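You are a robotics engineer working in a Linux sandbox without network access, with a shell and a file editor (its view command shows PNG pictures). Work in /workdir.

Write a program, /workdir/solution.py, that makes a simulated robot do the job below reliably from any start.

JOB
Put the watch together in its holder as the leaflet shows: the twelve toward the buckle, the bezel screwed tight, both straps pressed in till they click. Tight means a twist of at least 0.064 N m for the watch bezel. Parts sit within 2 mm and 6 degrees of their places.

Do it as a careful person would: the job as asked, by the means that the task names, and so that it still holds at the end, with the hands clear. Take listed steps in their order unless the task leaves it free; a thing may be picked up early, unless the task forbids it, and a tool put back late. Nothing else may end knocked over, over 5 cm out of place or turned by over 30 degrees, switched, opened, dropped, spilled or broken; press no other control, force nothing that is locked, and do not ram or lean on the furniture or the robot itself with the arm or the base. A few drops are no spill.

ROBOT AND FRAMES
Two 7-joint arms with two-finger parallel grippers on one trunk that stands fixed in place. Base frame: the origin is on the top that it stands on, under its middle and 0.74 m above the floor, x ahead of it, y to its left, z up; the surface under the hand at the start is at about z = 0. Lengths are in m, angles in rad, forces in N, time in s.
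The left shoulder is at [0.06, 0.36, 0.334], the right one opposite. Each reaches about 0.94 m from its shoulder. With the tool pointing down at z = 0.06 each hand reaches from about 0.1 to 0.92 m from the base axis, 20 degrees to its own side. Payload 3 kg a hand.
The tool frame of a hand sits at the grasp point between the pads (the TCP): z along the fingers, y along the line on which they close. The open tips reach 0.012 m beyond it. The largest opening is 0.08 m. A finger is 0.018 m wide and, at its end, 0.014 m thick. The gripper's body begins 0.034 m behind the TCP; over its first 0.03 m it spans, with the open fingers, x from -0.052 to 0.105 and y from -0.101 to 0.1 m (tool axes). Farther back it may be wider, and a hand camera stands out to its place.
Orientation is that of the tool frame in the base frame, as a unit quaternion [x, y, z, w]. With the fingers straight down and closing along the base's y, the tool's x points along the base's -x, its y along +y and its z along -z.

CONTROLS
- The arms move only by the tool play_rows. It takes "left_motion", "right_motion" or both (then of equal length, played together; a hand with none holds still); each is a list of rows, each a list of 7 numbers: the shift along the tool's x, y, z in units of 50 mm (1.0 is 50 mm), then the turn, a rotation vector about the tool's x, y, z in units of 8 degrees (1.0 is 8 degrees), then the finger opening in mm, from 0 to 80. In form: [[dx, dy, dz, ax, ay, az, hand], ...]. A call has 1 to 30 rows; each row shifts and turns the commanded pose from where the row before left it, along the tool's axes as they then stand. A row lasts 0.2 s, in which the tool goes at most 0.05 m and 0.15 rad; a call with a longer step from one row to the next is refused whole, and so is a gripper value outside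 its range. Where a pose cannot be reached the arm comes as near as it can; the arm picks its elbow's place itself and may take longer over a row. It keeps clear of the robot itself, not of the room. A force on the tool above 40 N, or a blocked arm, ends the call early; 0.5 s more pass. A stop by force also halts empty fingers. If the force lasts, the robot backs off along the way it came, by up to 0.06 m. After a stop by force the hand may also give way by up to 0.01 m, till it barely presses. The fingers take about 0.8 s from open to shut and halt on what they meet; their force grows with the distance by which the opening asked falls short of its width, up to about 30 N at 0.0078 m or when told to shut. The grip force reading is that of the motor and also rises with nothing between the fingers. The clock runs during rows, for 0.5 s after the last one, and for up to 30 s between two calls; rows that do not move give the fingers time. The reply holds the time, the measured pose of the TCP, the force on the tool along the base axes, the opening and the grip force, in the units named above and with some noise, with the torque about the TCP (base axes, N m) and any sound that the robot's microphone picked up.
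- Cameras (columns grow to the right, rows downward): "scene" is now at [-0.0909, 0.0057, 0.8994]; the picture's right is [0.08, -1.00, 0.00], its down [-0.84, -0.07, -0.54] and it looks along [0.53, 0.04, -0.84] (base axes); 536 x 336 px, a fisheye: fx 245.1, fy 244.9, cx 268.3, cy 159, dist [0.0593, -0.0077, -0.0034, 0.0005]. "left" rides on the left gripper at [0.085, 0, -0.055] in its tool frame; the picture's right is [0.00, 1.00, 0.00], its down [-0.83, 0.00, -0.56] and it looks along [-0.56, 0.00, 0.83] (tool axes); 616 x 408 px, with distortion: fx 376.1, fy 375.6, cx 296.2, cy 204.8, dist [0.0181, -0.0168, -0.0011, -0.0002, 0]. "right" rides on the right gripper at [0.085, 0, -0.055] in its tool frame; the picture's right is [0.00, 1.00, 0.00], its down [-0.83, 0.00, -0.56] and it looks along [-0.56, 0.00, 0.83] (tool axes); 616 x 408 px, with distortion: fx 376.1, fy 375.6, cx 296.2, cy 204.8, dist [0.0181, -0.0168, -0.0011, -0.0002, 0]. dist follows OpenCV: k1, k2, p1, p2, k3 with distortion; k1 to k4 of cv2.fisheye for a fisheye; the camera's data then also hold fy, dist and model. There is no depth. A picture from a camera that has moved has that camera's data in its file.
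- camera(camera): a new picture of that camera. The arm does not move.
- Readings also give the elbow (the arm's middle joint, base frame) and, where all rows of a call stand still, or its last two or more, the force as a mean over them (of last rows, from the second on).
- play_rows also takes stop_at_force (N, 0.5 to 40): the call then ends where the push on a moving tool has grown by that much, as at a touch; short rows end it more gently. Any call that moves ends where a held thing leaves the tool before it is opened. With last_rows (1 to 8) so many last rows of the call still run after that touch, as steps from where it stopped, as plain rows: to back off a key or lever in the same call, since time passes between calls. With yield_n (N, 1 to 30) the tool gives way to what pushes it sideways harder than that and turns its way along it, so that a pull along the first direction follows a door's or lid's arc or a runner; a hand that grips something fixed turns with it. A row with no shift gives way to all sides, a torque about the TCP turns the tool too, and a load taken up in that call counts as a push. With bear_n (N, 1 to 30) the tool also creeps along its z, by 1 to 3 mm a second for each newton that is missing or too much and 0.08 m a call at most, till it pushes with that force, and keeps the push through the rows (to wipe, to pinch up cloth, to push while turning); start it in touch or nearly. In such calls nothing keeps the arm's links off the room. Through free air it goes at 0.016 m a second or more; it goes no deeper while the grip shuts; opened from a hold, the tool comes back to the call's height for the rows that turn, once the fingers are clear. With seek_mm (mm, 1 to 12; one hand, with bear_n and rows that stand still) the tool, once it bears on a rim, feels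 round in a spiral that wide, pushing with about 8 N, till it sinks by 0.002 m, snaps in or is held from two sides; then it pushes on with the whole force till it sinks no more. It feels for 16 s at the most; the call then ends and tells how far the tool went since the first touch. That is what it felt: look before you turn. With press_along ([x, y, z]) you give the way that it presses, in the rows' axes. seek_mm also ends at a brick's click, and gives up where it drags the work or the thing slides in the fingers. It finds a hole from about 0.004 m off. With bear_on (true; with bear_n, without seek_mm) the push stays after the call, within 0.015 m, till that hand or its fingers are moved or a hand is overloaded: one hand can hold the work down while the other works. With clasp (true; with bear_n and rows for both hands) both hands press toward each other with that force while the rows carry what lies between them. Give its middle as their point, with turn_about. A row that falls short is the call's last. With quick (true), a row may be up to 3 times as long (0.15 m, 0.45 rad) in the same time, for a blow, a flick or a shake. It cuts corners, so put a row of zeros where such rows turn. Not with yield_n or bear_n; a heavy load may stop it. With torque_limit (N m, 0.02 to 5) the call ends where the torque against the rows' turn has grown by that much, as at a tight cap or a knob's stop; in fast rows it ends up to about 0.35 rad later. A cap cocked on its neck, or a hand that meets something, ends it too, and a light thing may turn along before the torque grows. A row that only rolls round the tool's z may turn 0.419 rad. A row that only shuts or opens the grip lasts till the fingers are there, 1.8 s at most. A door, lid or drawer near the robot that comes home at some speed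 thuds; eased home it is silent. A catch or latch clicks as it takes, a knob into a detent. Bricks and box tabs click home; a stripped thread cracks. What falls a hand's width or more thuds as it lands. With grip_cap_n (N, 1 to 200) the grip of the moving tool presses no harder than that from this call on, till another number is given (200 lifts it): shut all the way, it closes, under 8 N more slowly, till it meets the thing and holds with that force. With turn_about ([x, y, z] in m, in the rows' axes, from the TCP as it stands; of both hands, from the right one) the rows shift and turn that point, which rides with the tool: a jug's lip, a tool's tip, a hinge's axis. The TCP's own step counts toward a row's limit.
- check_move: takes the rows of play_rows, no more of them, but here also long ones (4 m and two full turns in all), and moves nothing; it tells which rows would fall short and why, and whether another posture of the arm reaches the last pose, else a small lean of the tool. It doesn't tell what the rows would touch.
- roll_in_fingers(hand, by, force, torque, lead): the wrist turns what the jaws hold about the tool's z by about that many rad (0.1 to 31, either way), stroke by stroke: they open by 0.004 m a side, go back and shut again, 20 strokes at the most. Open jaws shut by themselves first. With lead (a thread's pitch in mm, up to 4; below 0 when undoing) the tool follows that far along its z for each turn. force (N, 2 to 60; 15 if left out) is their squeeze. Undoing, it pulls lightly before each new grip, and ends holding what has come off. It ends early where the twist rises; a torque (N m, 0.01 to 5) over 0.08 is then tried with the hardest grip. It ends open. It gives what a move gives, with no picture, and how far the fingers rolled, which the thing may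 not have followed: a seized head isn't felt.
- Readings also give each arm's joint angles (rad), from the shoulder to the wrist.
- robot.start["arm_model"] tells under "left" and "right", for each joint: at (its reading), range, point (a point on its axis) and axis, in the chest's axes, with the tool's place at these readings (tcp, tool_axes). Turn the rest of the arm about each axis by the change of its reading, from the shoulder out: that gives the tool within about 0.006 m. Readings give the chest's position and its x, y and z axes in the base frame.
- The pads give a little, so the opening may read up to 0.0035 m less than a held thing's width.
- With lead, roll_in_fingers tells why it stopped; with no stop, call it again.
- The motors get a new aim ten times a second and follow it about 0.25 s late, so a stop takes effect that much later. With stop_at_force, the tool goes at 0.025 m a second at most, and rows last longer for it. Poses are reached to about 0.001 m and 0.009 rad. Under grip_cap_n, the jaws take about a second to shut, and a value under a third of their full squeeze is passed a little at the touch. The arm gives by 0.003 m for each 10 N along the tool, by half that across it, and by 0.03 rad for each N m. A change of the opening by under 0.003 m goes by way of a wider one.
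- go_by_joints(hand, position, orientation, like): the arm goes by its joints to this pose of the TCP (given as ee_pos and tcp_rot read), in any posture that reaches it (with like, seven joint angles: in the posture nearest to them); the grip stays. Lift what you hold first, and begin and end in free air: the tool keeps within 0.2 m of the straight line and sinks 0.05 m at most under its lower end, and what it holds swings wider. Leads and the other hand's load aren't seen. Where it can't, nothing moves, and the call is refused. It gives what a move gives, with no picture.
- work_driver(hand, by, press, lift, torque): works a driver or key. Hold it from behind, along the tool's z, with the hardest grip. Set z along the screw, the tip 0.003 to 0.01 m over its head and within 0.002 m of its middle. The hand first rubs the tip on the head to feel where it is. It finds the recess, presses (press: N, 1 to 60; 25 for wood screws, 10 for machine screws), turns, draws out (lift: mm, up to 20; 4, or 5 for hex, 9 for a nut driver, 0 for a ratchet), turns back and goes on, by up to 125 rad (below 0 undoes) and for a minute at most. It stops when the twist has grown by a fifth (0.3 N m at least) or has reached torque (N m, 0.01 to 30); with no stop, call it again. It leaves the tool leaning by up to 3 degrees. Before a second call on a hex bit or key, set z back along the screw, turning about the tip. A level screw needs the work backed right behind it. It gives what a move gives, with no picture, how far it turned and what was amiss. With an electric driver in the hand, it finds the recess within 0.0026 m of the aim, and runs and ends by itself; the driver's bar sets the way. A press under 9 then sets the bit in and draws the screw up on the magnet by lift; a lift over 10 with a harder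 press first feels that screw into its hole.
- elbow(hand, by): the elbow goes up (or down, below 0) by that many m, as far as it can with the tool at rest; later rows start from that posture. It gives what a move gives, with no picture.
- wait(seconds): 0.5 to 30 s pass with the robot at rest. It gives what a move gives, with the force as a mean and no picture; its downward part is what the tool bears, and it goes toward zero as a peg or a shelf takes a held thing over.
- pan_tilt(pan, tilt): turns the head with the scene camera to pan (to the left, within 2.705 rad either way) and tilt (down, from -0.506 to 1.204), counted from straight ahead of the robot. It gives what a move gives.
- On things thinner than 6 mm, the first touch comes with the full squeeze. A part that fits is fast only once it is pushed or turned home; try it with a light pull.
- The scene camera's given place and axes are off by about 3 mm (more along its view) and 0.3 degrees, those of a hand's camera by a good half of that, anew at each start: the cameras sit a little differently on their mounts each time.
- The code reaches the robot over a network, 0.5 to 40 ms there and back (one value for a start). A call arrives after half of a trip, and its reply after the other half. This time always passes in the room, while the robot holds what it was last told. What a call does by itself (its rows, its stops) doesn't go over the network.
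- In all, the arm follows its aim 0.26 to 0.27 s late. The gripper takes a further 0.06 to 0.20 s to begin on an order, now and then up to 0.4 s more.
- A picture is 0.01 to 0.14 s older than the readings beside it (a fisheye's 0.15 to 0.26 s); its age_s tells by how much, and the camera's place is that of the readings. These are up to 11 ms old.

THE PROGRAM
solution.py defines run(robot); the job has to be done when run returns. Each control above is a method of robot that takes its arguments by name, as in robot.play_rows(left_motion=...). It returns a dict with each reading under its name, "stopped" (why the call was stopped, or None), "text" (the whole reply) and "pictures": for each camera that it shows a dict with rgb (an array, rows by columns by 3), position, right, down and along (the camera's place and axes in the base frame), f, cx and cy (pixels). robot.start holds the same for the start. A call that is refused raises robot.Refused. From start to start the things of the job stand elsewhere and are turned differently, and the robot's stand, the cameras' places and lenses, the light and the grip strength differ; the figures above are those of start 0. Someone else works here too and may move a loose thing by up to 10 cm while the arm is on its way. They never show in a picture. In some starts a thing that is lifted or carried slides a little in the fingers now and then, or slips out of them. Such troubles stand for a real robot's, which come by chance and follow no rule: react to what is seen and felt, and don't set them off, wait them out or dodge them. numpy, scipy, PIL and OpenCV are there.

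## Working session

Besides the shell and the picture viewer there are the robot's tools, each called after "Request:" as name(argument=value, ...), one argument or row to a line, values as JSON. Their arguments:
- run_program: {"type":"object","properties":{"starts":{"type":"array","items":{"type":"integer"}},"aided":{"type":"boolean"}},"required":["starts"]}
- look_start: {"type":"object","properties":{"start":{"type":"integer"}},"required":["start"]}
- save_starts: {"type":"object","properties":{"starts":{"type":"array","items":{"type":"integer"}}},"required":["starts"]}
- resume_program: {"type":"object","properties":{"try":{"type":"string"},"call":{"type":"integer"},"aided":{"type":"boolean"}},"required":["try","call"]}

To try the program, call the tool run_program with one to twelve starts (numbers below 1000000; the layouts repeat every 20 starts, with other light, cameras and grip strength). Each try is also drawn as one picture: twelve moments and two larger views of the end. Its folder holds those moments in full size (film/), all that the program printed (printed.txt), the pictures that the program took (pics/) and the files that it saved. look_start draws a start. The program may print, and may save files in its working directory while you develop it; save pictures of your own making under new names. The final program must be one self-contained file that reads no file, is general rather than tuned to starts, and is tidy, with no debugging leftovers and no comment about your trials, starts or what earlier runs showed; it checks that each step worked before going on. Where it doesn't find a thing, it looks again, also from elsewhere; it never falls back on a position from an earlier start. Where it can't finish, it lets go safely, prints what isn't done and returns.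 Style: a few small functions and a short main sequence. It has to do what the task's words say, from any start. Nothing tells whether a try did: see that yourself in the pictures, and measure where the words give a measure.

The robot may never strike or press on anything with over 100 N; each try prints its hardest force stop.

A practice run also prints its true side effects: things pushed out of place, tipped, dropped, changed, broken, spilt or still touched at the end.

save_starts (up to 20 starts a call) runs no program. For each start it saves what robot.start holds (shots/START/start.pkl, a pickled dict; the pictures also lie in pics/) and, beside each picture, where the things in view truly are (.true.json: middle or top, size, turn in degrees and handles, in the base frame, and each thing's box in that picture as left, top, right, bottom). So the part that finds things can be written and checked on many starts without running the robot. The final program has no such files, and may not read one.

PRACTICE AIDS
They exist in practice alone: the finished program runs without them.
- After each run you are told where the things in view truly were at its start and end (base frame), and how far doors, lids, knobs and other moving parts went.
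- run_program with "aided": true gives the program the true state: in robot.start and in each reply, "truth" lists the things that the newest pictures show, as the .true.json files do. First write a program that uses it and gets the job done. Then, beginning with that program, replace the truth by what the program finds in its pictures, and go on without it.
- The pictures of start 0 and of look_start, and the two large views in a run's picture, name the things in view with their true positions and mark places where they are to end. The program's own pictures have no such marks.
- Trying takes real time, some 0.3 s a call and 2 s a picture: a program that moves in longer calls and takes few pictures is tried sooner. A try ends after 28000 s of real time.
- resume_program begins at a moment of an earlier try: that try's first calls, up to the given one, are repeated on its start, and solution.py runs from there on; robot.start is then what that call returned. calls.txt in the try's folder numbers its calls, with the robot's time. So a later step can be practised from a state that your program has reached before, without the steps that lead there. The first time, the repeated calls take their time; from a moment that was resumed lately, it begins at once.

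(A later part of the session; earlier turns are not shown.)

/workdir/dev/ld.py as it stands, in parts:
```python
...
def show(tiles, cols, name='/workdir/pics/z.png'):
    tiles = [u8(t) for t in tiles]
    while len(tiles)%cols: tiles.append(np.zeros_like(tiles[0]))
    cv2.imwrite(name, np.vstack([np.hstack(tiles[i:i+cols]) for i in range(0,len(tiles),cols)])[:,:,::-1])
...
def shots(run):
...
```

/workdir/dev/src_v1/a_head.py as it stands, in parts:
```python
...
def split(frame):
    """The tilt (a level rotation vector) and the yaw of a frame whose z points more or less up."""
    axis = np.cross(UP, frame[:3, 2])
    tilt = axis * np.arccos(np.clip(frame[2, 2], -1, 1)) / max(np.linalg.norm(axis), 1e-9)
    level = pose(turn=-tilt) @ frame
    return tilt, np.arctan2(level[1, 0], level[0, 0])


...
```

```bash
cd /workdir; sed -n '/pick_up bezel/,$p' runs/030_start21/log.txt | cut -c1-260 | head -120
```

```text
[144  177s] > pick_up bezel
[147  179s]   fit BEZEL [ 243.  -167.6   22.8    0.2   -0.2  -90.2] q=0.94 moved [ 0.1  0.5  0. ] [-0.  0.  0.] q0=0.91
[148  182s]     feel left 1 calls, err [-2.  -1.3 -1.7] at [ 241.5 -170.1   39.8   -0.1   -0.1  -90.1] 
[149  183s]     settle left 1 calls, err [-0.8 -0.  -0.5] at [ 242.8 -168.9   38.6   -0.1   -0.1  -90.1] 
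[150  185s]     grip 0 0.0471 10.6 [-0.3, 0.7, -0.4] [0.0, -0.01, -0.02] left [ 1.1  0.6  0.1  2.2 -0.2  0.4 -0.2]
[151  187s]         truth watch bezel [ 242. -167.   37.  -90.    0.]
[151  187s]     feel left 1 calls, err [ 1.2 -0.4  0.5] at [ 242.2 -167.8   48.1    0.    -0.6  -90. ] 
[151  187s] > screw_on bezel
[152  188s]         truth watch bezel [ 243. -166.   65.  -90.    0.]
[153  191s]         truth watch bezel [238.  -1.  65. -90.   0.]
[154  191s]   fit CASE [238.2   0.4  41.2   0.    0.  -90.1] q=0.83 moved [ 0.2  0.7  0. ] [ 0.  0. -0.] q0=0.78
[154  191s]   fit BEZEL IN HAND q=0.91 moved [ 0.9 -0.1 -0.3] [-0.   0.3 -0. ] q0=0.82
[155  192s]         truth watch bezel [238.   0.  53. -90.   1.]
[155  192s]     settle left 0 calls, err [-0.1 -0.1  0.2] at [237.8  -1.2  64.8  -0.4  -0.2 -90.1] 
[156  194s]         truth watch bezel [238.   0.  47. -90.   0.]
[156  194s]     settle left 0 calls, err [ 0.3 -0.  -0.2] at [237.9  -0.8  59.2  -0.2  -0.6 -89.6] 
[157  196s]         truth watch bezel [238.   0.  42. -90.   0.]
[158  197s]     grip 59 0.0589 0.1 [-0.4, -0.3, -0.2] [0.01, 0.03, 0.04] left [ 1.   0.3  0.1  2.7 -0.2  0.2 -0.3]
[158  197s] > tighten bezel
[161  202s]     settle left 0 calls, err [-0.7  0.5  0.5] at [238.9  -0.1  65.7  -0.1   0.  -20.3] 
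[162  203s]     settle left 0 calls, err [-0.4 -0.6 -0.7] at [238.2  -1.   60.9  -0.1   0.  -19.8] 
[164  205s]     settle left 1 calls, err [ 0.2  0.1  0.3] at [237.9  -0.2  51.9  -0.1   0.  -19.8] 
[165  207s]     grip 0 0.047 11.0 [0.2, 0.0, -0.4] [0.01, 0.02, 0.01] left [ 1.1  0.3 -0.   2.7  0.   0.2  0.8]
[166  212s]         truth watch bezel [238.  -1.  42. 130.   0.]
[167  213s]     grip 61 0.061 0.1 [0.2, 0.0, 0.9] [0.0, -0.01, -0.01] left [ 0.6  0.3  0.4  2.7 -0.6  0.2 -1.2]
[168  218s]     settle left 0 calls, err [-0.3 -0.1  0.1] at [238.3  -0.5  52.1   0.2   0.3 -20. ] 
[169  220s]     grip 0 0.0467 10.0 [-0.4, -1.0, -0.6] [-0.02, 0.02, 0.02] left [ 1.1  0.3  0.   2.7 -0.   0.2  0.8]
[170  225s]         truth watch bezel [238.  -1.  41. -11.   0.]
[171  226s]     grip 61 0.0607 0.0 [0.6, 0.1, 0.0] [0.01, -0.01, 0.02] left [ 0.5  0.3  0.5  2.7 -0.6  0.2 -1.2]
[172  231s]     settle left 0 calls, err [-0.2 -0.   0.5] at [238.2  -0.4  51.7  -0.1  -0.1 -19.8] 
[173  233s]     grip 0 0.0465 10.8 [0.2, 0.3, -0.6] [0.02, -0.03, 0.01] left [ 1.   0.3  0.1  2.7 -0.1  0.2  0.8]
[174  238s]         truth watch bezel [ 238.    0.   41. -150.    0.]
[175  239s]     grip 61 0.0616 0.0 [-0.3, 0.5, -0.6] [-0.01, -0.03, -0.03] left [ 0.5  0.3  0.5  2.7 -0.6  0.3 -1.2]
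[176  244s]     settle left 0 calls, err [ 0.1  0.3  0.1] at [238.   -0.   52.1  -0.2  -0.1 -20. ] 
[177  246s]     grip 0 0.0468 10.0 [0.1, -1.0, 0.6] [-0.02, -0.01, 0.0] left [ 1.   0.3  0.1  2.7 -0.1  0.2  0.8]
[178  250s]         truth watch bezel [ 238.    0.   41.   71.    0.]
[179  251s]     grip 61 0.061 0.1 [-1.1, 0.8, 0.3] [0.02, 0.03, -0.04] left [ 0.4  0.3  0.5  2.7 -0.7  0.3 -1.2]
[182  258s]     settle left 2 calls, err [ 0.4 -0.1  0.3] at [237.6  -0.3  51.9  -0.1   0.4 -19.9] 
[183  260s]     grip 0 0.0471 10.5 [0.8, -0.7, -0.8] [-0.01, 0.01, -0.01] left [ 1.   0.3  0.1  2.7 -0.1  0.2  0.8]
[184  265s]         truth watch bezel [238.  -1.  40. -69.   0.]
[185  266s]     grip 61 0.0611 0.1 [-0.7, 0.2, -0.4] [0.05, -0.01, -0.01] left [ 0.4  0.3  0.5  2.7 -0.7  0.3 -1.2]
[187  272s]     settle left 1 calls, err [ 0.4 -0.4 -0.8] at [237.5  -0.5  53.    0.1  -0.  -20. ] 
[188  274s]     grip 0 0.047 10.5 [-0.4, 0.5, 1.0] [0.0, -0.02, -0.03] left [ 0.9  0.3  0.1  2.7 -0.2  0.2  0.9]
[189  276s]     play_rows stopped in row 4 (left hand): the torque grew by the amount asked; the commanded pose is now the measured one HEARD None [238.2  -0.3  52.1] [0.4, 1.0, -0.1] [0.03, -0.02, -0.01] 0.0469 [ 0.9  0.3  0.2  2.7 -0.3  0.2  0.5]
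[189  276s]         truth watch bezel [238.   0.  40. -89.   0.]
[190  278s]         truth watch movement [238.  -1.  34. -90.   0.]
[190  278s]         truth dial rim [238.   0.  38. -84.   0.]
[190  278s]         truth watch bezel [238.   0.  40. -91.   0.]
[191  279s]     grip 61 0.0612 0.0 [0.2, -0.6, -1.1] [0.02, -0.03, -0.01] left [ 0.8  0.3  0.2  2.7 -0.3  0.2  0.5]
[192  280s] > looks_seated bezel
[198  285s]   fit CASE [238.   -0.2  40.9   0.    0.  -90.8] q=0.90 moved [ 0.   0.1 -0.3] [ 0.   0.  -0.7] q0=0.87
[198  285s]   fit BEZEL [238.2  -0.3  35.9   0.    0.  -90.8] q=0.88 moved [ 0.1 -0.1 -0.1] [ 0.  0. -0.] q0=0.88
[198  285s] < looks_seated True
[203  288s]   fit BUCKLE_STRAP [366.8 -67.6  20.6  -0.5   0.2 -90. ] q=0.93 moved [ 0.  -0.7 -1.3] [-0.1 -1.1  0. ] q0=0.80
[203  288s] > pick_up buckle strap
[206  290s]   fit BUCKLE_STRAP [367.  -67.3  20.6  -0.5   0.2 -90.1] q=0.90 moved [ 0.2  0.3 -0. ] [-0.  -0.  -0.1] q0=0.89
[207  294s]     play_rows stopped in row 18 (left hand): the force on the tool changed by as much as was asked; the commanded pose now l HEARD None [364.6 -91.4  27.3] [-1.1, 0.0, 1.6] [-0.02, 0.07, 0.03] 0.0339 [ 0.9  0.6  0.1  2.2 -0.7  0.3  0. ]
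[207  294s]     feel left 1 calls, err [ 0.2  0.4 -0.7] at [364.6 -91.4  27.3  -0.1 -11.8 -89.9] True
[207  294s]     settle left 0 calls, err [ 0.2  0.1  0.5] at [364.6 -91.4  27.3  -0.1 -11.8 -89.9] 
[208  296s]         truth buckle strap [ 367. -113.   24.  -89.    2.]
[208  296s]     grip 0 0.02 16.9 [-0.3, 0.4, -1.2] [0.05, 0.01, 0.04] left [ 0.9  0.6  0.1  2.2 -0.7  0.3  0. ]
[209  298s]     play_rows stopped in row 5 (left hand): the held thing left the tool; the commanded pose is now the measured one HEARD None [364.8 -92.1  37.3] [0.1, -1.0, 0.8] [-0.01, -0.01, -0.02] 0.0001 [ 0.9  0.5  0.1  2.2 -0.7  0.3 -0. ]
[209  298s]         truth buckle strap [ 379. -111.   22.  -89.   13.]
[210  299s]         truth buckle strap [ 380. -111.   18.  -91.   41.]
[210  299s]     grip 32 0.032 0.1 [0.2, 0.2, 0.2] [-0.01, 0.01, 0.03] left [ 0.9  0.5  0.1  2.2 -0.7  0.3 -0. ]
[211  300s] > is_clicked buckle strap
[211  300s] < is_clicked False
[217  304s]   fit BUCKLE_STRAP [375.4 -64.2  28.7  -1.9  -3.2 -90. ] q=0.29 moved [ 9.5  4.3 -1.8] [-1.4 -3.5  0. ] q0=0.01
[217  304s]   fit BUCKLE_STRAP [378.8 -65.8  14.3  -1.   39.7 -91.1] q=0.68 moved [ 12.8   2.7 -16.2] [-0.9 39.4 -1.2] q0=0.01
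[217  304s] > pick_up buckle strap
[220  307s]   fit BUCKLE_STRAP [378.4 -66.   14.6  -1.   39.7 -90.8] q=0.92 moved [-0.4 -0.2  0.3] [ 0.2  0.   0.2] q0=0.92
[221  308s]     play_rows stopped in row 3 (left hand): the force on the tool changed by as much as was asked; the commanded pose now li HEARD None [381.9 -91.   74.6] [-0.7, -0.1, 0.3] [-0.01, 0.02, -0.03] 0.0337 [ 0.3  0.7  0.5  2.   0.   0.9 -0.8]
[221  308s]     feel left 1 calls, err [ -2.  -23.4 -48.2] at [381.9 -91.   74.6  -0.6  27.1 -91.4] True
[221  308s] > is_clicked buckle strap
[221  308s] < is_clicked False
[227  312s]   fit BUCKLE_STRAP [379.6 -65.9  13.7  -1.   38.8 -91.4] q=0.69 moved [ 0.8 -0.1 -0.6] [-0.2 -0.8 -0.2] q0=0.63
[227  312s] > pick_up buckle strap
[230  314s]   fit BUCKLE_STRAP [378.4 -66.   14.6  -1.   38.8 -90.6] q=0.92 moved [-1.1 -0.1  0.9] [ 0.5  0.   0.6] q0=0.76
[231  316s]     play_rows stopped in row 3 (left hand): the force on the tool changed by as much as was asked; the commanded pose now li HEARD None [380.1 -89.9  71. ] [-0.1, -0.7, 0.1] [0.02, 0.02, 0.01] 0.0337 [ 0.3  0.7  0.5  2.   0.   0.9 -0.8]
[231  316s]     feel left 1 calls, err [ -0.9 -23.5 -44.7] at [380.1 -89.9  71.   -0.3  27.1 -91.7] True
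[231  316s] > is_clicked buckle strap
[231  316s] < is_clicked False
[237  320s]   fit BUCKLE_STRAP [379.  -65.8  15.3  -0.4  40.3 -90.9] q=0.67 moved [-0.6  0.1  1.6] [ 0.9  1.4  0.2] q0=0.62
[237  320s] > pick_up buckle strap
[240  322s]   fit BUCKLE_STRAP [378.5 -65.4  15.7  -0.4  40.3 -90.6] q=0.92 moved [-0.5  0.5  0.4] [ 0.2  0.   0.2] q0=0.90
[241  323s]     play_rows stopped in row 5 (left hand): the force on the tool changed by as much as was asked; the commanded pose now li HEARD None [378.8 -89.3  69.7] [0.0, 0.5, 0.7] [0.04, 0.0, 0.0] 0.0337 [ 0.3  0.7  0.5  2.   0.   0.9 -0.8]
[241  323s]     feel left 1 calls, err [  0.  -24.3 -41.5] at [378.8 -89.3  69.7   0.1  27.9 -91.3] True
[242  324s] > is_clicked buckle strap
[242  324s] < is_clicked False
[248  329s]   fit BUCKLE_STRAP [379.3 -66.1  13.7  -0.8  38.8 -91.3] q=0.69 moved [ 0.3 -0.3 -1.5] [-0.6 -1.4 -0.2] q0=0.63
[248  329s] > pick_up buckle strap
[251  330s]   fit BUCKLE_STRAP [378.3 -66.5  14.6  -0.8  38.8 -90.6] q=0.92 moved [-1.  -0.4  0.8] [ 0.4  0.   0.5] q0=0.80
[252  332s]     play_rows stopped in row 5 (left hand): the force on the tool changed by as much as was asked; the commanded pose now li HEARD None [380.1 -89.1  67.4] [-1.0, -0.3, -0.3] [-0.03, -0.03, 0.06] 0.0337 [ 0.3  0.7  0.6  2.   0.   0.9 -0.8]
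[252  332s]     feel left 1 calls, err [  0.3 -21.7 -41.7] at [380.1 -89.1  67.4  -0.6  26.6 -91.3] True
[253  333s] > is_clicked buckle strap
[253  333s] < is_clicked False
[259  337s]   fit BUCKLE_STRAP [379.1 -66.1  14.4  -0.8  39.3 -91.1] q=0.68 moved [-0.2 -0.   0.6] [ 0.1  0.5  0.1] q0=0.65
[259  337s] > pick_up buckle strap
[262  339s]   fit BUCKLE_STRAP [378.4 -66.   15.   -0.8  39.3 -90.7] q=0.91 moved [-0.7  0.1  0.6] [ 0.3  0.   0.3] q0=0.88
[263  341s]     play_rows stopped in row 5 (left hand): the force on the tool changed by as much as was asked; the commanded pose now li HEARD None [379.3 -89.6  65.7] [0.0, 0.0, 0.2] [0.01, -0.01, 0.01] 0.0337 [ 0.3  0.7  0.6  2.   0.   0.9 -0.8]
[263  341s]     feel left 1 calls, err [ -0.1 -21.6 -39.2] at [379.3 -89.6  65.7  -0.   27.3 -91.3] True
[264  342s] > is_clicked buckle strap
[264  342s] < is_clicked False
last seen
   watch movement: [238.  -1.  34. -89.   0.]
   watch bezel: [238.   0.  40. -91.   0.]
   buckle strap: [ 380. -111.   18.  -91.   41.]
   long watch strap: [367. 111.  23. -90.   0.]
   cloth basket: [ 423. -500.   40.  -90.    0.]
   open watch case: [236.   0.  35. -91.   0.]
   watch board: [288.   0.  18. -90.   0.]
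   movement spacer ring: [238.   0.  34. -90.   0.]
   dial rim: [238.   0.  38. -83.   0.]
   watch glass: [238.   0.  40. -91.   0.]
```

```bash
cd /workdir; grep -v "truth\|settle\|search" runs/030_start22/log.txt | cut -c1-200 | sed -n 1,175p
```

```text
[  0    0s]   fit OPEN_PADS [ 541.9 -226.7  306.5    0.    -0.    -0. ] q=0.97 moved [ 2.1 -2.8 -5.4] [ 0. -0. -0.] q0=0.08
[  0    0s]   fit OPEN_PADS [476.  229.9 276.1   0.2   0.   -0.1] q=0.97 moved [-0.5 -1.7  1.1] [ 0.2  0.  -0.1] q0=0.34
[  5    7s] > come
[  6   11s] > survey
[ 16   24s]   fit CASE [238.2  -0.1  41.    0.    0.  -90.1] q=0.95 moved [ 1.  -0.2 -0.1] [ 0.  0.  0.] q0=0.70
[ 21   43s]   fit SPACER [243.  165.1  23.    0.2   0.4 -90.1] q=1.00 moved [ 0.9 -0.6 -0.1] [ 0.3 -0.5 -0. ] q0=0.95
[ 21   43s] > pick_up spacer ring
[ 24   44s]   fit SPACER [243.2 165.1  22.9   0.2   0.4 -90.1] q=1.00 moved [ 0.3 -0.1 -0. ] [-0. -0.  0.] q0=1.00
[ 25   48s]     feel right 1 calls, err [ 0.1  0.9  0.5] at [ 242.1  165.    30.5    0.2    0.5   90.2] 
[ 27   51s]     grip 0 0.0359 11.8 [0.7, -0.1, -0.8] [0.0, 0.0, 0.02] right [ 1.2  0.6  0.1  2.2 -0.1  0.4 -0.3]
[ 28   52s]     feel right 1 calls, err [-0.   0.2 -0.2] at [ 243.1  165.1   40.6    0.2    0.5   90.2] 
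[ 28   52s] > drop_in spacer ring
[ 31   56s]   fit CASE [238.   -0.3  41.    0.    0.  -89.9] q=0.91 moved [-0.2 -0.2  0. ] [ 0.   0.   0.2] q0=0.90
[ 31   56s]   fit SPACER IN HAND q=0.95 moved [-0.5 -0.1  0.6] [ 0.7 -1.  -0. ] q0=0.94
[ 34   60s]     feel right 1 calls, err [ 0.1 -0.5  1. ] at [238.7  -0.2  53.5  -0.1  -0.1  90.2] 
[ 35   62s]     grip 48.0 0.0476 0.0 [-0.1, 0.0, 0.6] [-0.01, 0.0, -0.01] right [ 1.   0.2  0.1  2.7 -0.1  0.2 -0.4]
[ 36   63s] > looks_seated spacer ring
[ 42   66s]   fit CASE [238.2  -0.1  41.    0.    0.  -90.1] q=0.96 moved [-0.  -0.1  0.1] [ 0.  0. -0.] q0=0.96
[ 42   66s]   fit SPACER_INSET [238.4   0.   31.4   0.    0.  -90.1] q=0.93 moved [ 0.2  0.1 -0.7] [ 0.  0. -0.] q0=0.92
[ 42   66s] < looks_seated True
[ 47   70s]   fit DIAL [ 303.   100.6   22.5    1.4   -0.1 -115.3] q=0.95 moved [ 1.3 -0.3  0.5] [ 0.4 -0.3  0.9] q0=0.74
[ 47   70s] > pick_up movement
[ 50   72s]   fit DIAL [ 303.   100.8   22.5    1.4   -0.1 -115.2] q=0.95 moved [-0.   0.2  0. ] [-0.  -0.   0.1] q0=0.95
[ 51   75s]     feel right 1 calls, err [ 0.4 -1.1  0.5] at [ 304.    99.8   35.     0.8    0.1   79.6] 
[ 53   78s]     grip 0 0.0353 10.0 [-0.2, -0.3, -0.1] [0.01, 0.02, -0.01] right [ 1.1  0.5  0.   2.3 -0.   0.3 -0.3]
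[ 54   80s]     feel right 1 calls, err [-0.4 -0.8  0.8] at [ 303.7  100.    44.1    0.8    0.1   79.6] 
[ 54   80s] > drop_in movement
[ 57   83s]   fit CASE [237.8  -0.3  41.    0.    0.  -89.7] q=0.89 moved [-0.4 -0.2  0. ] [ 0.   0.   0.4] q0=0.88
[ 57   83s]   fit DIAL IN HAND q=0.88 moved [ 0.7  0.2 -0.3] [ 0.5  1.7  1. ] q0=0.84
[ 60   87s]     feel right 1 calls, err [-0.3  0.2  0.1] at [238.3  -0.1  54.6   1.    0.7 105.9] 
[ 61   88s]     grip 48.0 0.0484 0.2 [0.4, 0.0, 0.2] [-0.01, -0.04, 0.03] right [ 1.   0.2  0.1  2.7 -0.1  0.2 -0.7]
[ 62   89s] > looks_seated movement
[ 68   93s]   fit CASE [238.   -0.2  41.1   0.    0.  -90.1] q=0.96 moved [-0.1 -0.1  0. ] [ 0.  0.  0.] q0=0.96
[ 68   93s]   fit DIAL_INSET [238.1   0.2  32.    0.    0.  -88.4] q=0.90 moved [ 0.1  0.4 -0.1] [ 0.   0.   1.7] q0=0.87
[ 68   93s] < looks_seated True
[ 73   97s]   fit RIM [303.  -99.7  22.6   1.6   0.2 -90.1] q=0.99 moved [ 0.8  0.  -0.3] [ 2.9 -2.8 -0.1] q0=0.91
[ 73   97s] > pick_up dial rim
[ 76   99s]   fit RIM [ 302.9 -100.1   22.6    1.6    0.2  -90.1] q=0.99 moved [-0.1 -0.4 -0. ] [-0. -0. -0.] q0=0.99
[ 77  103s]     feel right 1 calls, err [-0.6 -1.  -0.3] at [304.  -99.1  30.9   1.1   0.3  90. ] 
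[ 82  108s]     grip 0 0.0356 10.7 [-0.4, -0.4, 0.0] [-0.01, 0.0, 0.0] right [ 0.8  0.3  0.   2.8  0.1  0.  -0.9]
[ 83  110s]     feel right 1 calls, err [-0.8  0.7  0. ] at [302.5 -99.1  41.1   1.1   0.3  89.8] 
[ 83  110s] > drop_in dial rim
[ 86  114s]   fit CASE [238.   -0.3  41.1   0.    0.  -90. ] q=0.90 moved [-0.  -0.1  0. ] [ 0.   0.   0.1] q0=0.90
[ 86  114s]   fit RIM IN HAND q=0.96 moved [-0.5 -0.1 -0.4] [ 3.2 -0.1  0. ] q0=0.85
[ 92  120s]     feel right 1 calls, err [ 0.6 -0.5 -0.7] at [238.6  -0.8  55.3  -0.3   0.   89.8] 
[ 93  121s]     grip 48.0 0.0479 0.1 [0.1, -0.5, -0.3] [0.03, 0.0, 0.01] right [ 1.   0.2  0.1  2.7 -0.1  0.2 -0.4]
[ 94  122s] > looks_seated dial rim
[100  126s]   fit CASE [238.   -0.3  41.2   0.    0.  -90. ] q=0.96 moved [-0.1 -0.1  0.1] [ 0.  0.  0.] q0=0.96
[100  126s]   fit RIM [237.9   0.   37.    0.    0.  -90. ] q=0.99 moved [-0.1  0.3 -0.2] [ 0.  0.  0.] q0=0.99
[100  126s] < looks_seated True
[105  130s]   fit GLASS [313.1   0.   22.6   1.8  -0.1 -90.1] q=0.97 moved [ 0.3  0.1 -0.7] [-0.1 -3.2 -0.1] q0=0.89
[105  130s] > pick_up glass
[108  131s]   fit GLASS [313.1  -0.2  22.6   1.8  -0.1 -90.1] q=0.96 moved [ 0.1 -0.2 -0. ] [ 0.  0. -0.] q0=0.95
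[109  135s]     feel right 1 calls, err [ 0.3  1.   0.3] at [312.   -0.3  30.3   0.7   0.1  90. ] 
[111  138s]     grip 0 0.0357 11.3 [-0.4, 0.1, 0.3] [-0.02, -0.01, -0.03] right [ 0.9  0.4  0.   2.6 -0.   0.2 -0.6]
[112  139s]     feel right 1 calls, err [ 0.4  0.4  0.7] at [312.6  -0.8  39.4   0.7   0.1  90. ] 
[112  139s] > drop_in glass
[115  143s]   fit CASE [238.   -0.5  41.2   0.    0.  -89.9] q=0.90 moved [ 0.  -0.2  0. ] [ 0.   0.   0.2] q0=0.90
[115  143s]   fit GLASS IN HAND q=0.86 moved [ 0.   0.1  0.6] [ 0.5 -0.4  0. ] q0=0.73
[122  151s]     feel right 1 calls, err [ 1.  -0.5 -0.1] at [238.5  -1.5  55.   -0.8   0.3  90.2] 
[126  154s]     grip 48.0 0.0473 0.1 [-0.5, -0.5, 0.0] [-0.02, 0.02, 0.0] right [ 1.1  0.2  0.   2.7 -0.   0.2 -0.4]
[127  155s] > feels_seated glass
[133  159s]   fit CASE [238.1  -0.2  40.9   0.    0.  -90.1] q=0.96 moved [ 0.2  0.1 -0.3] [ 0.  0. -0.] q0=0.95
[137  165s]     play_rows stopped in row 8 (right hand): the force on the tool changed by as much as was asked; the commanded pose now l HEARD None [ 238.     0.6   53.8] [0.0, -0.4, 0.8] [0.02, -0.02
[137  165s]     feel right 1 calls, err [-0.8  0.1 -3.9] at [ 238.     0.6   53.8    0.     0.2   90. ] True
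[139  168s]     grip 60 0.06 0.1 [-0.2, -0.2, -0.1] [0.02, -0.02, 0.02] right [ 1.1  0.1  0.   2.7 -0.   0.3 -0.4]
[139  168s] < feels_seated True
[141  172s] > come
[147  179s]   fit BEZEL [ 243.  -167.8   22.6    0.1   -0.5  -90.1] q=0.91 moved [-0.5 -1.  -1.8] [-1.5 -0.9 -0. ] q0=0.81
[147  179s] > pick_up bezel
[150  181s]   fit BEZEL [ 242.9 -167.8   22.6    0.1   -0.5  -90.1] q=0.96 moved [-0.2  0.  -0. ] [-0.  0.  0.] q0=0.96
[151  184s]     feel left 1 calls, err [-1.8 -0.8 -1.2] at [ 242.1 -169.6   39.1    0.1   -0.6  -89.8] 
[154  188s]     grip 0 0.047 10.6 [0.0, 0.2, 0.4] [-0.01, -0.01, -0.03] left [ 1.1  0.6  0.1  2.2 -0.2  0.4 -0.2]
[155  189s]     feel left 1 calls, err [ 0.8  0.1  0.1] at [ 242.9 -167.9   47.8    0.1   -0.6  -90.1] 
[155  189s] > screw_on bezel
[158  194s]   fit CASE [237.8   0.2  40.9   0.    0.  -90.3] q=0.89 moved [-0.3  0.3  0. ] [ 0.   0.  -0.3] q0=0.86
[158  194s]   fit BEZEL IN HAND q=0.92 moved [ 0.1 -0.2 -0.1] [ 0.6  0.3 -0. ] q0=0.92
[167  205s]     grip 59 0.059 0.1 [0.3, 0.1, -0.4] [-0.01, 0.0, -0.03] left [ 0.9  0.3  0.1  2.7 -0.2  0.2 -0.3]
[167  205s] > tighten bezel
[176  216s]     grip 0 0.0471 11.9 [0.9, 0.3, 1.0] [-0.03, 0.01, -0.01] left [ 1.1  0.3  0.   2.7 -0.   0.2  0.8]
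[178  222s]     grip 61 0.0608 0.0 [-0.1, 0.6, 1.1] [-0.03, 0.04, 0.0] left [ 0.5  0.3  0.5  2.7 -0.6  0.2 -1.2]
[187  235s]     grip 0 0.047 11.2 [1.2, 0.2, -0.5] [-0.01, -0.03, 0.0] left [ 1.1  0.3  0.   2.7 -0.   0.2  0.8]
[189  241s]     grip 61 0.0605 0.2 [1.2, 0.5, -0.2] [0.0, -0.01, 0.01] left [ 0.5  0.3  0.5  2.7 -0.6  0.3 -1.2]
[194  251s]     grip 0 0.0465 10.9 [0.4, -0.6, 0.4] [0.04, 0.0, 0.02] left [ 1.   0.3  0.1  2.7 -0.1  0.2  0.8]
[196  257s]     grip 61 0.0614 0.1 [0.4, 1.0, 1.2] [-0.02, 0.01, -0.03] left [ 0.5  0.3  0.5  2.7 -0.6  0.3 -1.2]
[199  264s]     grip 0 0.0469 11.3 [-0.2, -1.1, 0.1] [0.06, 0.01, 0.01] left [ 1.   0.3  0.1  2.7 -0.1  0.2  0.8]
[201  271s]     grip 61 0.0609 0.0 [0.1, -0.2, 0.7] [-0.03, 0.01, 0.02] left [ 0.4  0.3  0.5  2.7 -0.7  0.3 -1.2]
[203  278s]     grip 0 0.0471 10.9 [0.2, -0.1, 0.1] [0.01, 0.02, 0.01] left [ 1.   0.3  0.1  2.7 -0.1  0.2  0.9]
[205  284s]     grip 61 0.0609 0.0 [1.0, -0.9, -0.1] [0.02, -0.01, 0.0] left [ 0.4  0.3  0.6  2.7 -0.7  0.3 -1.2]
[208  291s]     grip 0 0.0468 10.7 [0.2, 0.6, 0.5] [0.05, -0.03, 0.02] left [ 0.9  0.3  0.1  2.7 -0.2  0.2  0.9]
[209  293s]     play_rows stopped in row 4 (left hand): the torque grew by the amount asked; the commanded pose is now the measured one HEARD None [238.4  -0.9  51.7] [-0.9, 1.1, 0.0] [-0.03, 0.03, 0.
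[211  296s]     grip 61 0.0609 0.1 [0.3, 0.6, 0.3] [0.0, -0.02, 0.04] left [ 0.8  0.3  0.2  2.7 -0.3  0.2  0.5]
[222  308s]     grip 0 0.0471 11.3 [0.7, -0.2, 0.0] [-0.02, -0.04, 0.0] left [ 0.9  0.3  0.1  2.7 -0.2  0.2  0.9]
[223  309s]     play_rows stopped in row 2 (left hand): the torque grew by the amount asked; the commanded pose is now the measured one HEARD None [237.7  -0.1  51.4] [-0.4, 1.0, 0.1] [-0.03, 0.02, -0
[225  311s]     grip 61 0.0609 0.0 [0.0, -0.7, -0.6] [0.01, 0.0, 0.06] left [ 0.9  0.3  0.1  2.7 -0.2  0.2  0.8]
[234  321s]     grip 0 0.0471 11.3 [0.1, 0.8, -1.3] [0.01, 0.01, -0.02] left [ 0.9  0.3  0.1  2.7 -0.2  0.2  0.9]
[235  322s]     play_rows stopped in row 3 (left hand): the torque grew by the amount asked; the commanded pose is now the measured one HEARD None [ 238.1    0.2   51.3] [-0.5, 0.9, -0.5] [0.02, -0.02
[237  325s]     grip 61 0.0608 0.1 [0.0, 0.5, 0.5] [0.02, 0.03, 0.01] left [ 0.9  0.3  0.2  2.7 -0.2  0.2  0.6]
[238  326s] > looks_seated bezel
[244  331s]   fit CASE [237.9   0.2  40.9   0.    0.  -91. ] q=0.91 moved [-0.3  0.4  0. ] [ 0.  0. -1.] q0=0.84
[244  331s]   fit BEZEL [237.9   0.3  35.8   0.    0.  -91. ] q=0.80 moved [ 0.1  0.  -0.1] [ 0.  0. -0.] q0=0.80
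[244  331s] < looks_seated True
[249  334s]   fit BUCKLE_STRAP [367.3 -67.8  19.7  -0.9  -0.4 -90.3] q=0.93 moved [ 1.4 -0.4  0.6] [ 0.4 -1.5 -0.6] q0=0.75
[249  334s] > pick_up buckle strap
[252  336s]   fit BUCKLE_STRAP [367.5 -67.4  19.6  -0.9  -0.4 -90.3] q=0.90 moved [ 0.2  0.5 -0. ] [ 0. -0. -0.] q0=0.89
[253  340s]     play_rows stopped in row 19 (left hand): the force on the tool changed by as much as was asked; the commanded pose now l HEARD None [364.2 -90.5  27.8] [0.5, 1.6, 0.6] [0.0, -0.01, 0.0
[253  340s]     feel left 1 calls, err [ 1.3 -0.  -2.1] at [364.2 -90.5  27.8  -0.6 -12.1 -90.2] True
[257  344s]     grip 0 0.0201 18.1 [0.3, 0.6, 0.2] [-0.01, 0.03, -0.03] left [ 0.9  0.5  0.   2.2 -0.7  0.3  0. ]
[258  346s]     feel left 1 calls, err [-0.2 -0.3  1.1] at [364.8 -91.6  37.9  -0.5 -12.2 -90.2] 
[258  346s] > press_in buckle strap
[261  350s]   fit CASE [238.3   0.1  40.9   0.    0.  -91. ] q=0.90 moved [ 0.4 -0.1  0. ] [ 0.  0.  0.] q0=0.86
[261  350s]   fit BUCKLE_STRAP IN HAND q=0.44 moved [-1.1 -0.1  0.1] [ 0.7 -0.  -0.4] q0=0.45
[274  364s]     play_rows stopped in row 5 (left hand): the force on the tool changed by as much as was asked; the commanded pose now li HEARD None [235.3 -48.8  41.4] [-0.7, 0.3, 1.9] [0.0, -0.08, -0
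[274  364s]     feel left 1 calls, err [-0.3  0.9 -4.3] at [235.3 -48.8  41.4   0.3 -11.8 -91. ] True
[279  370s]     play_rows stopped in row 6 (left hand): the force on the tool changed by as much as was asked; the commanded pose now li HEARD None [235.6 -49.2  41. ] [0.8, 0.0, 1.8] [0.04, -0.03, -0
[279  370s]     feel left 1 calls, err [-0.7  0.4 -4. ] at [235.6 -49.2  41.    0.4 -11.7 -91. ] True
[304  395s]     play_rows stopped in row 7 (left hand): the force on the tool changed by as much as was asked; the commanded pose now li HEARD None [235.3 -49.   41. ] [-0.3, 0.0, 1.7] [0.06, -0.01, -
[304  395s]     feel left 1 calls, err [-0.5  1.5 -3.8] at [235.3 -49.   41.   -0.2 -11.9 -90.9] True
[307  399s]     play_rows stopped in row 8 (left hand): the force on the tool changed by as much as was asked; the commanded pose now li HEARD snap [237.  -47.7  39.3] [0.6, -1.5, 0.7] [0.0, -0.02, 0.
[307  399s]     feel left 1 calls, err [-0.2  2.1 -1.9] at [237.  -47.7  39.3   0.1 -11.8 -90.9] True
[308  400s]     grip 32 0.0317 0.1 [0.0, -0.1, 0.2] [0.01, -0.02, -0.01] left [ 1.1  0.4  0.   2.5 -0.9  0.3  0.4]
[309  402s] > is_clicked buckle strap
[315  405s]   fit CASE [238.2   0.2  41.2   0.    0.  -90.3] q=0.90 moved [ 0.3 -0.   0.3] [ 0.   0.   0.7] q0=0.88
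[315  405s]   fit BUCKLE_STRAP [237.7 -22.9  30.5  -0.7  -1.8 -89.8] q=0.78 moved [-0.3  1.8 -0.7] [-0.7 -1.8  0.5] q0=0.52
[315  405s] < is_clicked True
[320  408s]   fit LONG_STRAP [366.7  57.7  20.8   0.2  -0.2  89.8] q=0.96 moved [ 0.6  0.1  0.7] [-2.3 -2.1  0.3] q0=0.90
[320  408s] > pick_up long strap
[323  410s]   fit LONG_STRAP [366.9  57.8  20.8   0.2  -0.2  89.8] q=0.97 moved [ 0.3  0.1  0. ] [ 0.  0. -0.] q0=0.96
[324  414s]     play_rows stopped in row 18 (left hand): the force on the tool changed by as much as was asked; the commanded pose now l HEARD None [ 362.1   81.1   27.5] [0.3, 0.1, -0.3] [0.01, 0.01,
[324  414s]     feel left 1 calls, err [-0.6 -1.9 -1.3] at [362.1  81.1  27.5  -0.1 -12.1 -90.3] True
[327  418s]     grip 0 0.0202 17.4 [-0.6, -1.1, 0.7] [-0.02, -0.01, 0.02] left [ 1.   0.4 -0.4  2.6 -1.  -0.   0.1]
[328  419s]     feel left 1 calls, err [-1.6 -0.1 -0.1] at [364.5  80.2  37.6  -0.1 -12.1 -90.3] 
[328  419s] > press_in long strap
[329  421s]     play_rows stopped in row 4 (left hand): the held thing left the tool; the commanded pose is now the measured one HEARD None [ 363.9   80.8   75.3] [0.2, 0.0, 0.1] [0.01, 0.01, 0.01] 0.
[330  422s]     grip 32 0.032 0.0 [0.4, -0.3, -0.2] [-0.02, 0.02, 0.03] left [ 0.9  0.2 -0.2  2.7 -0.8  0.1 -0.1]
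[330  422s] > is_clicked long strap
[330  422s] < is_clicked False
[336  426s]   fit LONG_STRAP [365.8  55.   71.8  -4.2   4.5  82.3] q=0.24 moved [ 0.7 -1.7  3.4] [-4.6  4.5 -7.4] q0=-0.13
[336  426s]   fit LONG_STRAP [ 332.5   62.1   69.3    6.3    8.6   63. ] q=0.17 moved [-32.6   5.4   0.8] [  4.2  10.1 -26.6] q0=-0.13
[341  433s]   fit LONG_STRAP [ 391.5   56.3    8.7    0.     0.7   86.3] q=0.93 moved [ 0.2 -0.1 -0. ] [-0.1  0.4  0. ] q0=0.93
[341  433s] > pick_up long strap
[344  435s]   fit LONG_STRAP [ 391.5   56.7    8.7    0.     0.7   86.2] q=0.95 moved [ 0.   0.5  0. ] [-0.   0.  -0.2] q0=0.94
[345  438s]     play_rows stopped in row 15 (left hand): the force on the tool changed by as much as was asked; the commanded pose now l HEARD None [ 390.9   81.8   39.2] [-0.3, 0.2, 0.8] [-0.01, 0.04
[345  438s]     feel left 1 calls, err [  1.4   4.2 -19.8] at [390.9  81.8  39.2  -0.9 -11.5 -93.7] True
[346  440s] > is_clicked long strap
[346  440s] < is_clicked False
[352  444s]   fit LONG_STRAP [391.3  56.7   8.6  -0.1   0.8  86.2] q=0.93 moved [-0.2  0.4 -0.1] [-0.1  0.2 -0.1] q0=0.91
[352  444s] > pick_up long strap
[355  445s]   fit LONG_STRAP [391.5  56.5   8.6  -0.1   0.8  86.2] q=0.95 moved [ 0.2 -0.2 -0. ] [-0. -0. -0.] q0=0.94
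[356  448s]     play_rows stopped in row 15 (left hand): the force on the tool changed by as much as was asked; the commanded pose now l HEARD None [ 390.5   78.6   39. ] [-0.1, 0.3, -0.1] [-0.03, 0.0
[356  448s]     feel left 1 calls, err [ -2.2   4.  -19.6] at [390.5  78.6  39.   -0.9 -10.9 -93.7] True
[357  450s] > is_clicked long strap
[357  450s] < is_clicked False
[363  454s]   fit LONG_STRAP [ 391.5   56.3    8.5    0.3    0.9   86.3] q=0.92 moved [ 0.2 -0.3 -0.1] [ 0.4  0.1  0.1] q0=0.92
[363  454s] > pick_up long strap
[366  455s]   fit LONG_STRAP [ 391.2   56.4    8.5    0.3    0.9   86.2] q=0.95 moved [-0.3  0.1  0. ] [-0.   0.  -0.2] q0=0.94
[367  459s]     play_rows stopped in row 16 (left hand): the force on the tool changed by as much as was asked; the commanded pose now l HEARD None [ 389.    79.1   38.9] [0.8, -0.4, 0.8] [0.02, 0.03,
[367  459s]     feel left 1 calls, err [ -1.4   2.3 -19.9] at [389.   79.1  38.9  -0.2 -11.2 -93.7] True
[368  460s] > is_clicked long strap
[368  460s] < is_clicked False
[374  464s]   fit LONG_STRAP [391.1  56.7   9.2  -0.2   1.5  86.2] q=0.92 moved [-0.5  0.4  0.8] [-0.5  0.6 -0.1] q0=0.91
[374  464s] > pick_up long strap
[377  466s]   fit LONG_STRAP [391.3  57.    9.2  -0.2   1.5  86.2] q=0.95 moved [ 0.3  0.3 -0. ] [ 0.  0.  0.] q0=0.94
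[378  469s]     play_rows stopped in row 14 (left hand): the force on the tool changed by as much as was asked; the commanded pose now l HEARD None [ 391.7   81.3   38.7] [-0.1, 0.2, 1.0] [0.03, 0.02,
[378  469s]     feel left 1 calls, err [  0.5   4.9 -19.1] at [391.7  81.3  38.7  -0.8 -10.4 -93.6] True
[379  470s] > is_clicked long strap
[379  470s] < is_clicked False
[385  474s]   fit LONG_STRAP [391.3  56.6   9.   -0.2   1.5  86.3] q=0.92 moved [ 0.3 -0.1 -0.3] [ 0.  -0.1  0.1] q0=0.92
[385  474s] > pick_up long strap
[388  476s]   fit LONG_STRAP [391.3  56.7   9.   -0.2   1.5  86.1] q=0.95 moved [-0.1  0.1  0. ] [-0.  -0.  -0.2] q0=0.94
[389  479s]     play_rows stopped in row 14 (left hand): the force on the tool changed by as much as was asked; the commanded pose now l HEARD None [ 390.4   80.9   38.7] [-0.2, 0.1, 2.1] [0.03, 0.03,
[389  479s]     feel left 1 calls, err [  0.1   3.4 -19.4] at [390.4  80.9  38.7  -0.9 -10.4 -93.5] True
[390  480s] > is_clicked long strap
[390  480s] < is_clicked False
last seen
```

```bash
cd /workdir; python - <<'EOF'
import cv2, numpy as np, glob
def pick(run, ns):
    fs = sorted(glob.glob(f'runs/{run}/pics/*_left.png')); idx=[int(f.split('/')[-1][:3]) for f in fs]
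    return [cv2.imread(fs[int(np.argmin(np.abs(np.array(idx)-n)))]) for n in ns]
t = pick('030_start21',(206,215,220))+pick('030_start22',(261,341,344))
cv2.imwrite('pics/z.png', np.vstack([np.hstack(t[:2]),np.hstack(t[2:4]),np.hstack(t[4:])]))
EOF
sed -n '/pick_up long/,+14p' runs/030_start22/log.txt | cut -c1-280 | head -16
```

```text
[320  408s] > pick_up long strap
[323  410s]   fit LONG_STRAP [366.9  57.8  20.8   0.2  -0.2  89.8] q=0.97 moved [ 0.3  0.1  0. ] [ 0.  0. -0.] q0=0.96
[324  414s]     play_rows stopped in row 18 (left hand): the force on the tool changed by as much as was asked; the commanded pose now l HEARD None [ 362.1   81.1   27.5] [0.3, 0.1, -0.3] [0.01, 0.01, 0.03] 0.0337 [ 1.   0.4 -0.4  2.6 -1.  -0.   0.1]
[324  414s]     feel left 1 calls, err [-0.6 -1.9 -1.3] at [362.1  81.1  27.5  -0.1 -12.1 -90.3] True
[326  416s]     settle left 2 calls, err [-0.  -0.1  0.4] at [364.2  81.7  27.6  -0.1 -12.1 -90.4] 
[327  418s]         truth long watch strap [366. 111.  24. -91.   3.]
[327  418s]     grip 0 0.0202 17.4 [-0.6, -1.1, 0.7] [-0.02, -0.01, 0.02] left [ 1.   0.4 -0.4  2.6 -1.  -0.   0.1]
[328  419s]         truth long watch strap [366. 109.  34. -91.   3.]
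[328  419s]     feel left 1 calls, err [-1.6 -0.1 -0.1] at [364.5  80.2  37.6  -0.1 -12.1 -90.3] 
[328  419s] > press_in long strap
[329  421s]     play_rows stopped in row 4 (left hand): the held thing left the tool; the commanded pose is now the measured one HEARD None [ 363.9   80.8   75.3] [0.2, 0.0, 0.1] [0.01, 0.01, 0.01] 0.0001 [ 0.9  0.2 -0.2  2.7 -0.8  0.1 -0.1]
[329  421s]         truth long watch strap [395. 110.  11. -94. 179.]
[330  422s]     grip 32 0.032 0.0 [0.4, -0.3, -0.2] [-0.02, 0.02, 0.03] left [ 0.9  0.2 -0.2  2.7 -0.8  0.1 -0.1]
[330  422s] > is_clicked long strap
[330  422s] < is_clicked False
[341  433s] > pick_up long strap
```

View /workdir/pics/z.png

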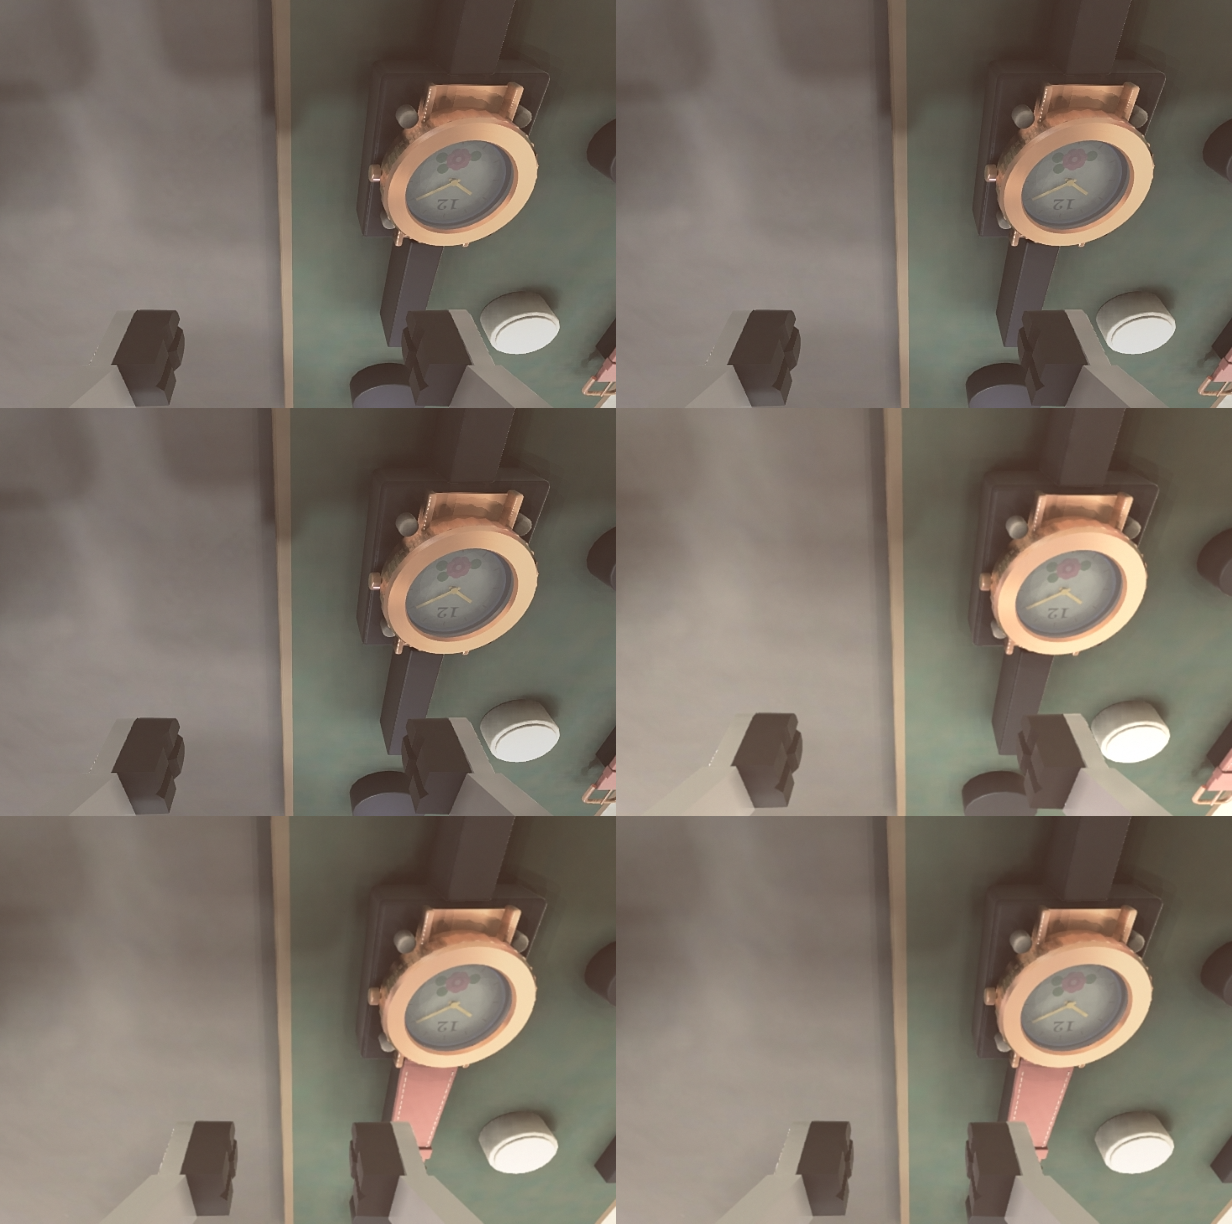

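```bash
cd /workdir/dev; cat > pv.py <<'EOF'
from ld import *
# usage: pv.py cols run:n,n,n run:n ...
t=[]
for a in sys.argv[2:]:
    run,ns=a.split(':'); S,view=shots(run); P=[i for i,s in enumerate(S) if 'pic' in s]
    for n in map(int,ns.split(',')):
        i=min(P,key=lambda i:abs(S[i]['n']-n)); im=S[i]['pic']['rgb'].copy(); cv2.putText(im,f"{run} {S[i]['n']}",(5,15),0,0.5,(255,255,0),1); t.append(im)
show(t,int(sys.argv[1]))
EOF
python pv.py 2 030_start21:206,215,220 030_start22:261,341,344
```

```text
(no output)
```

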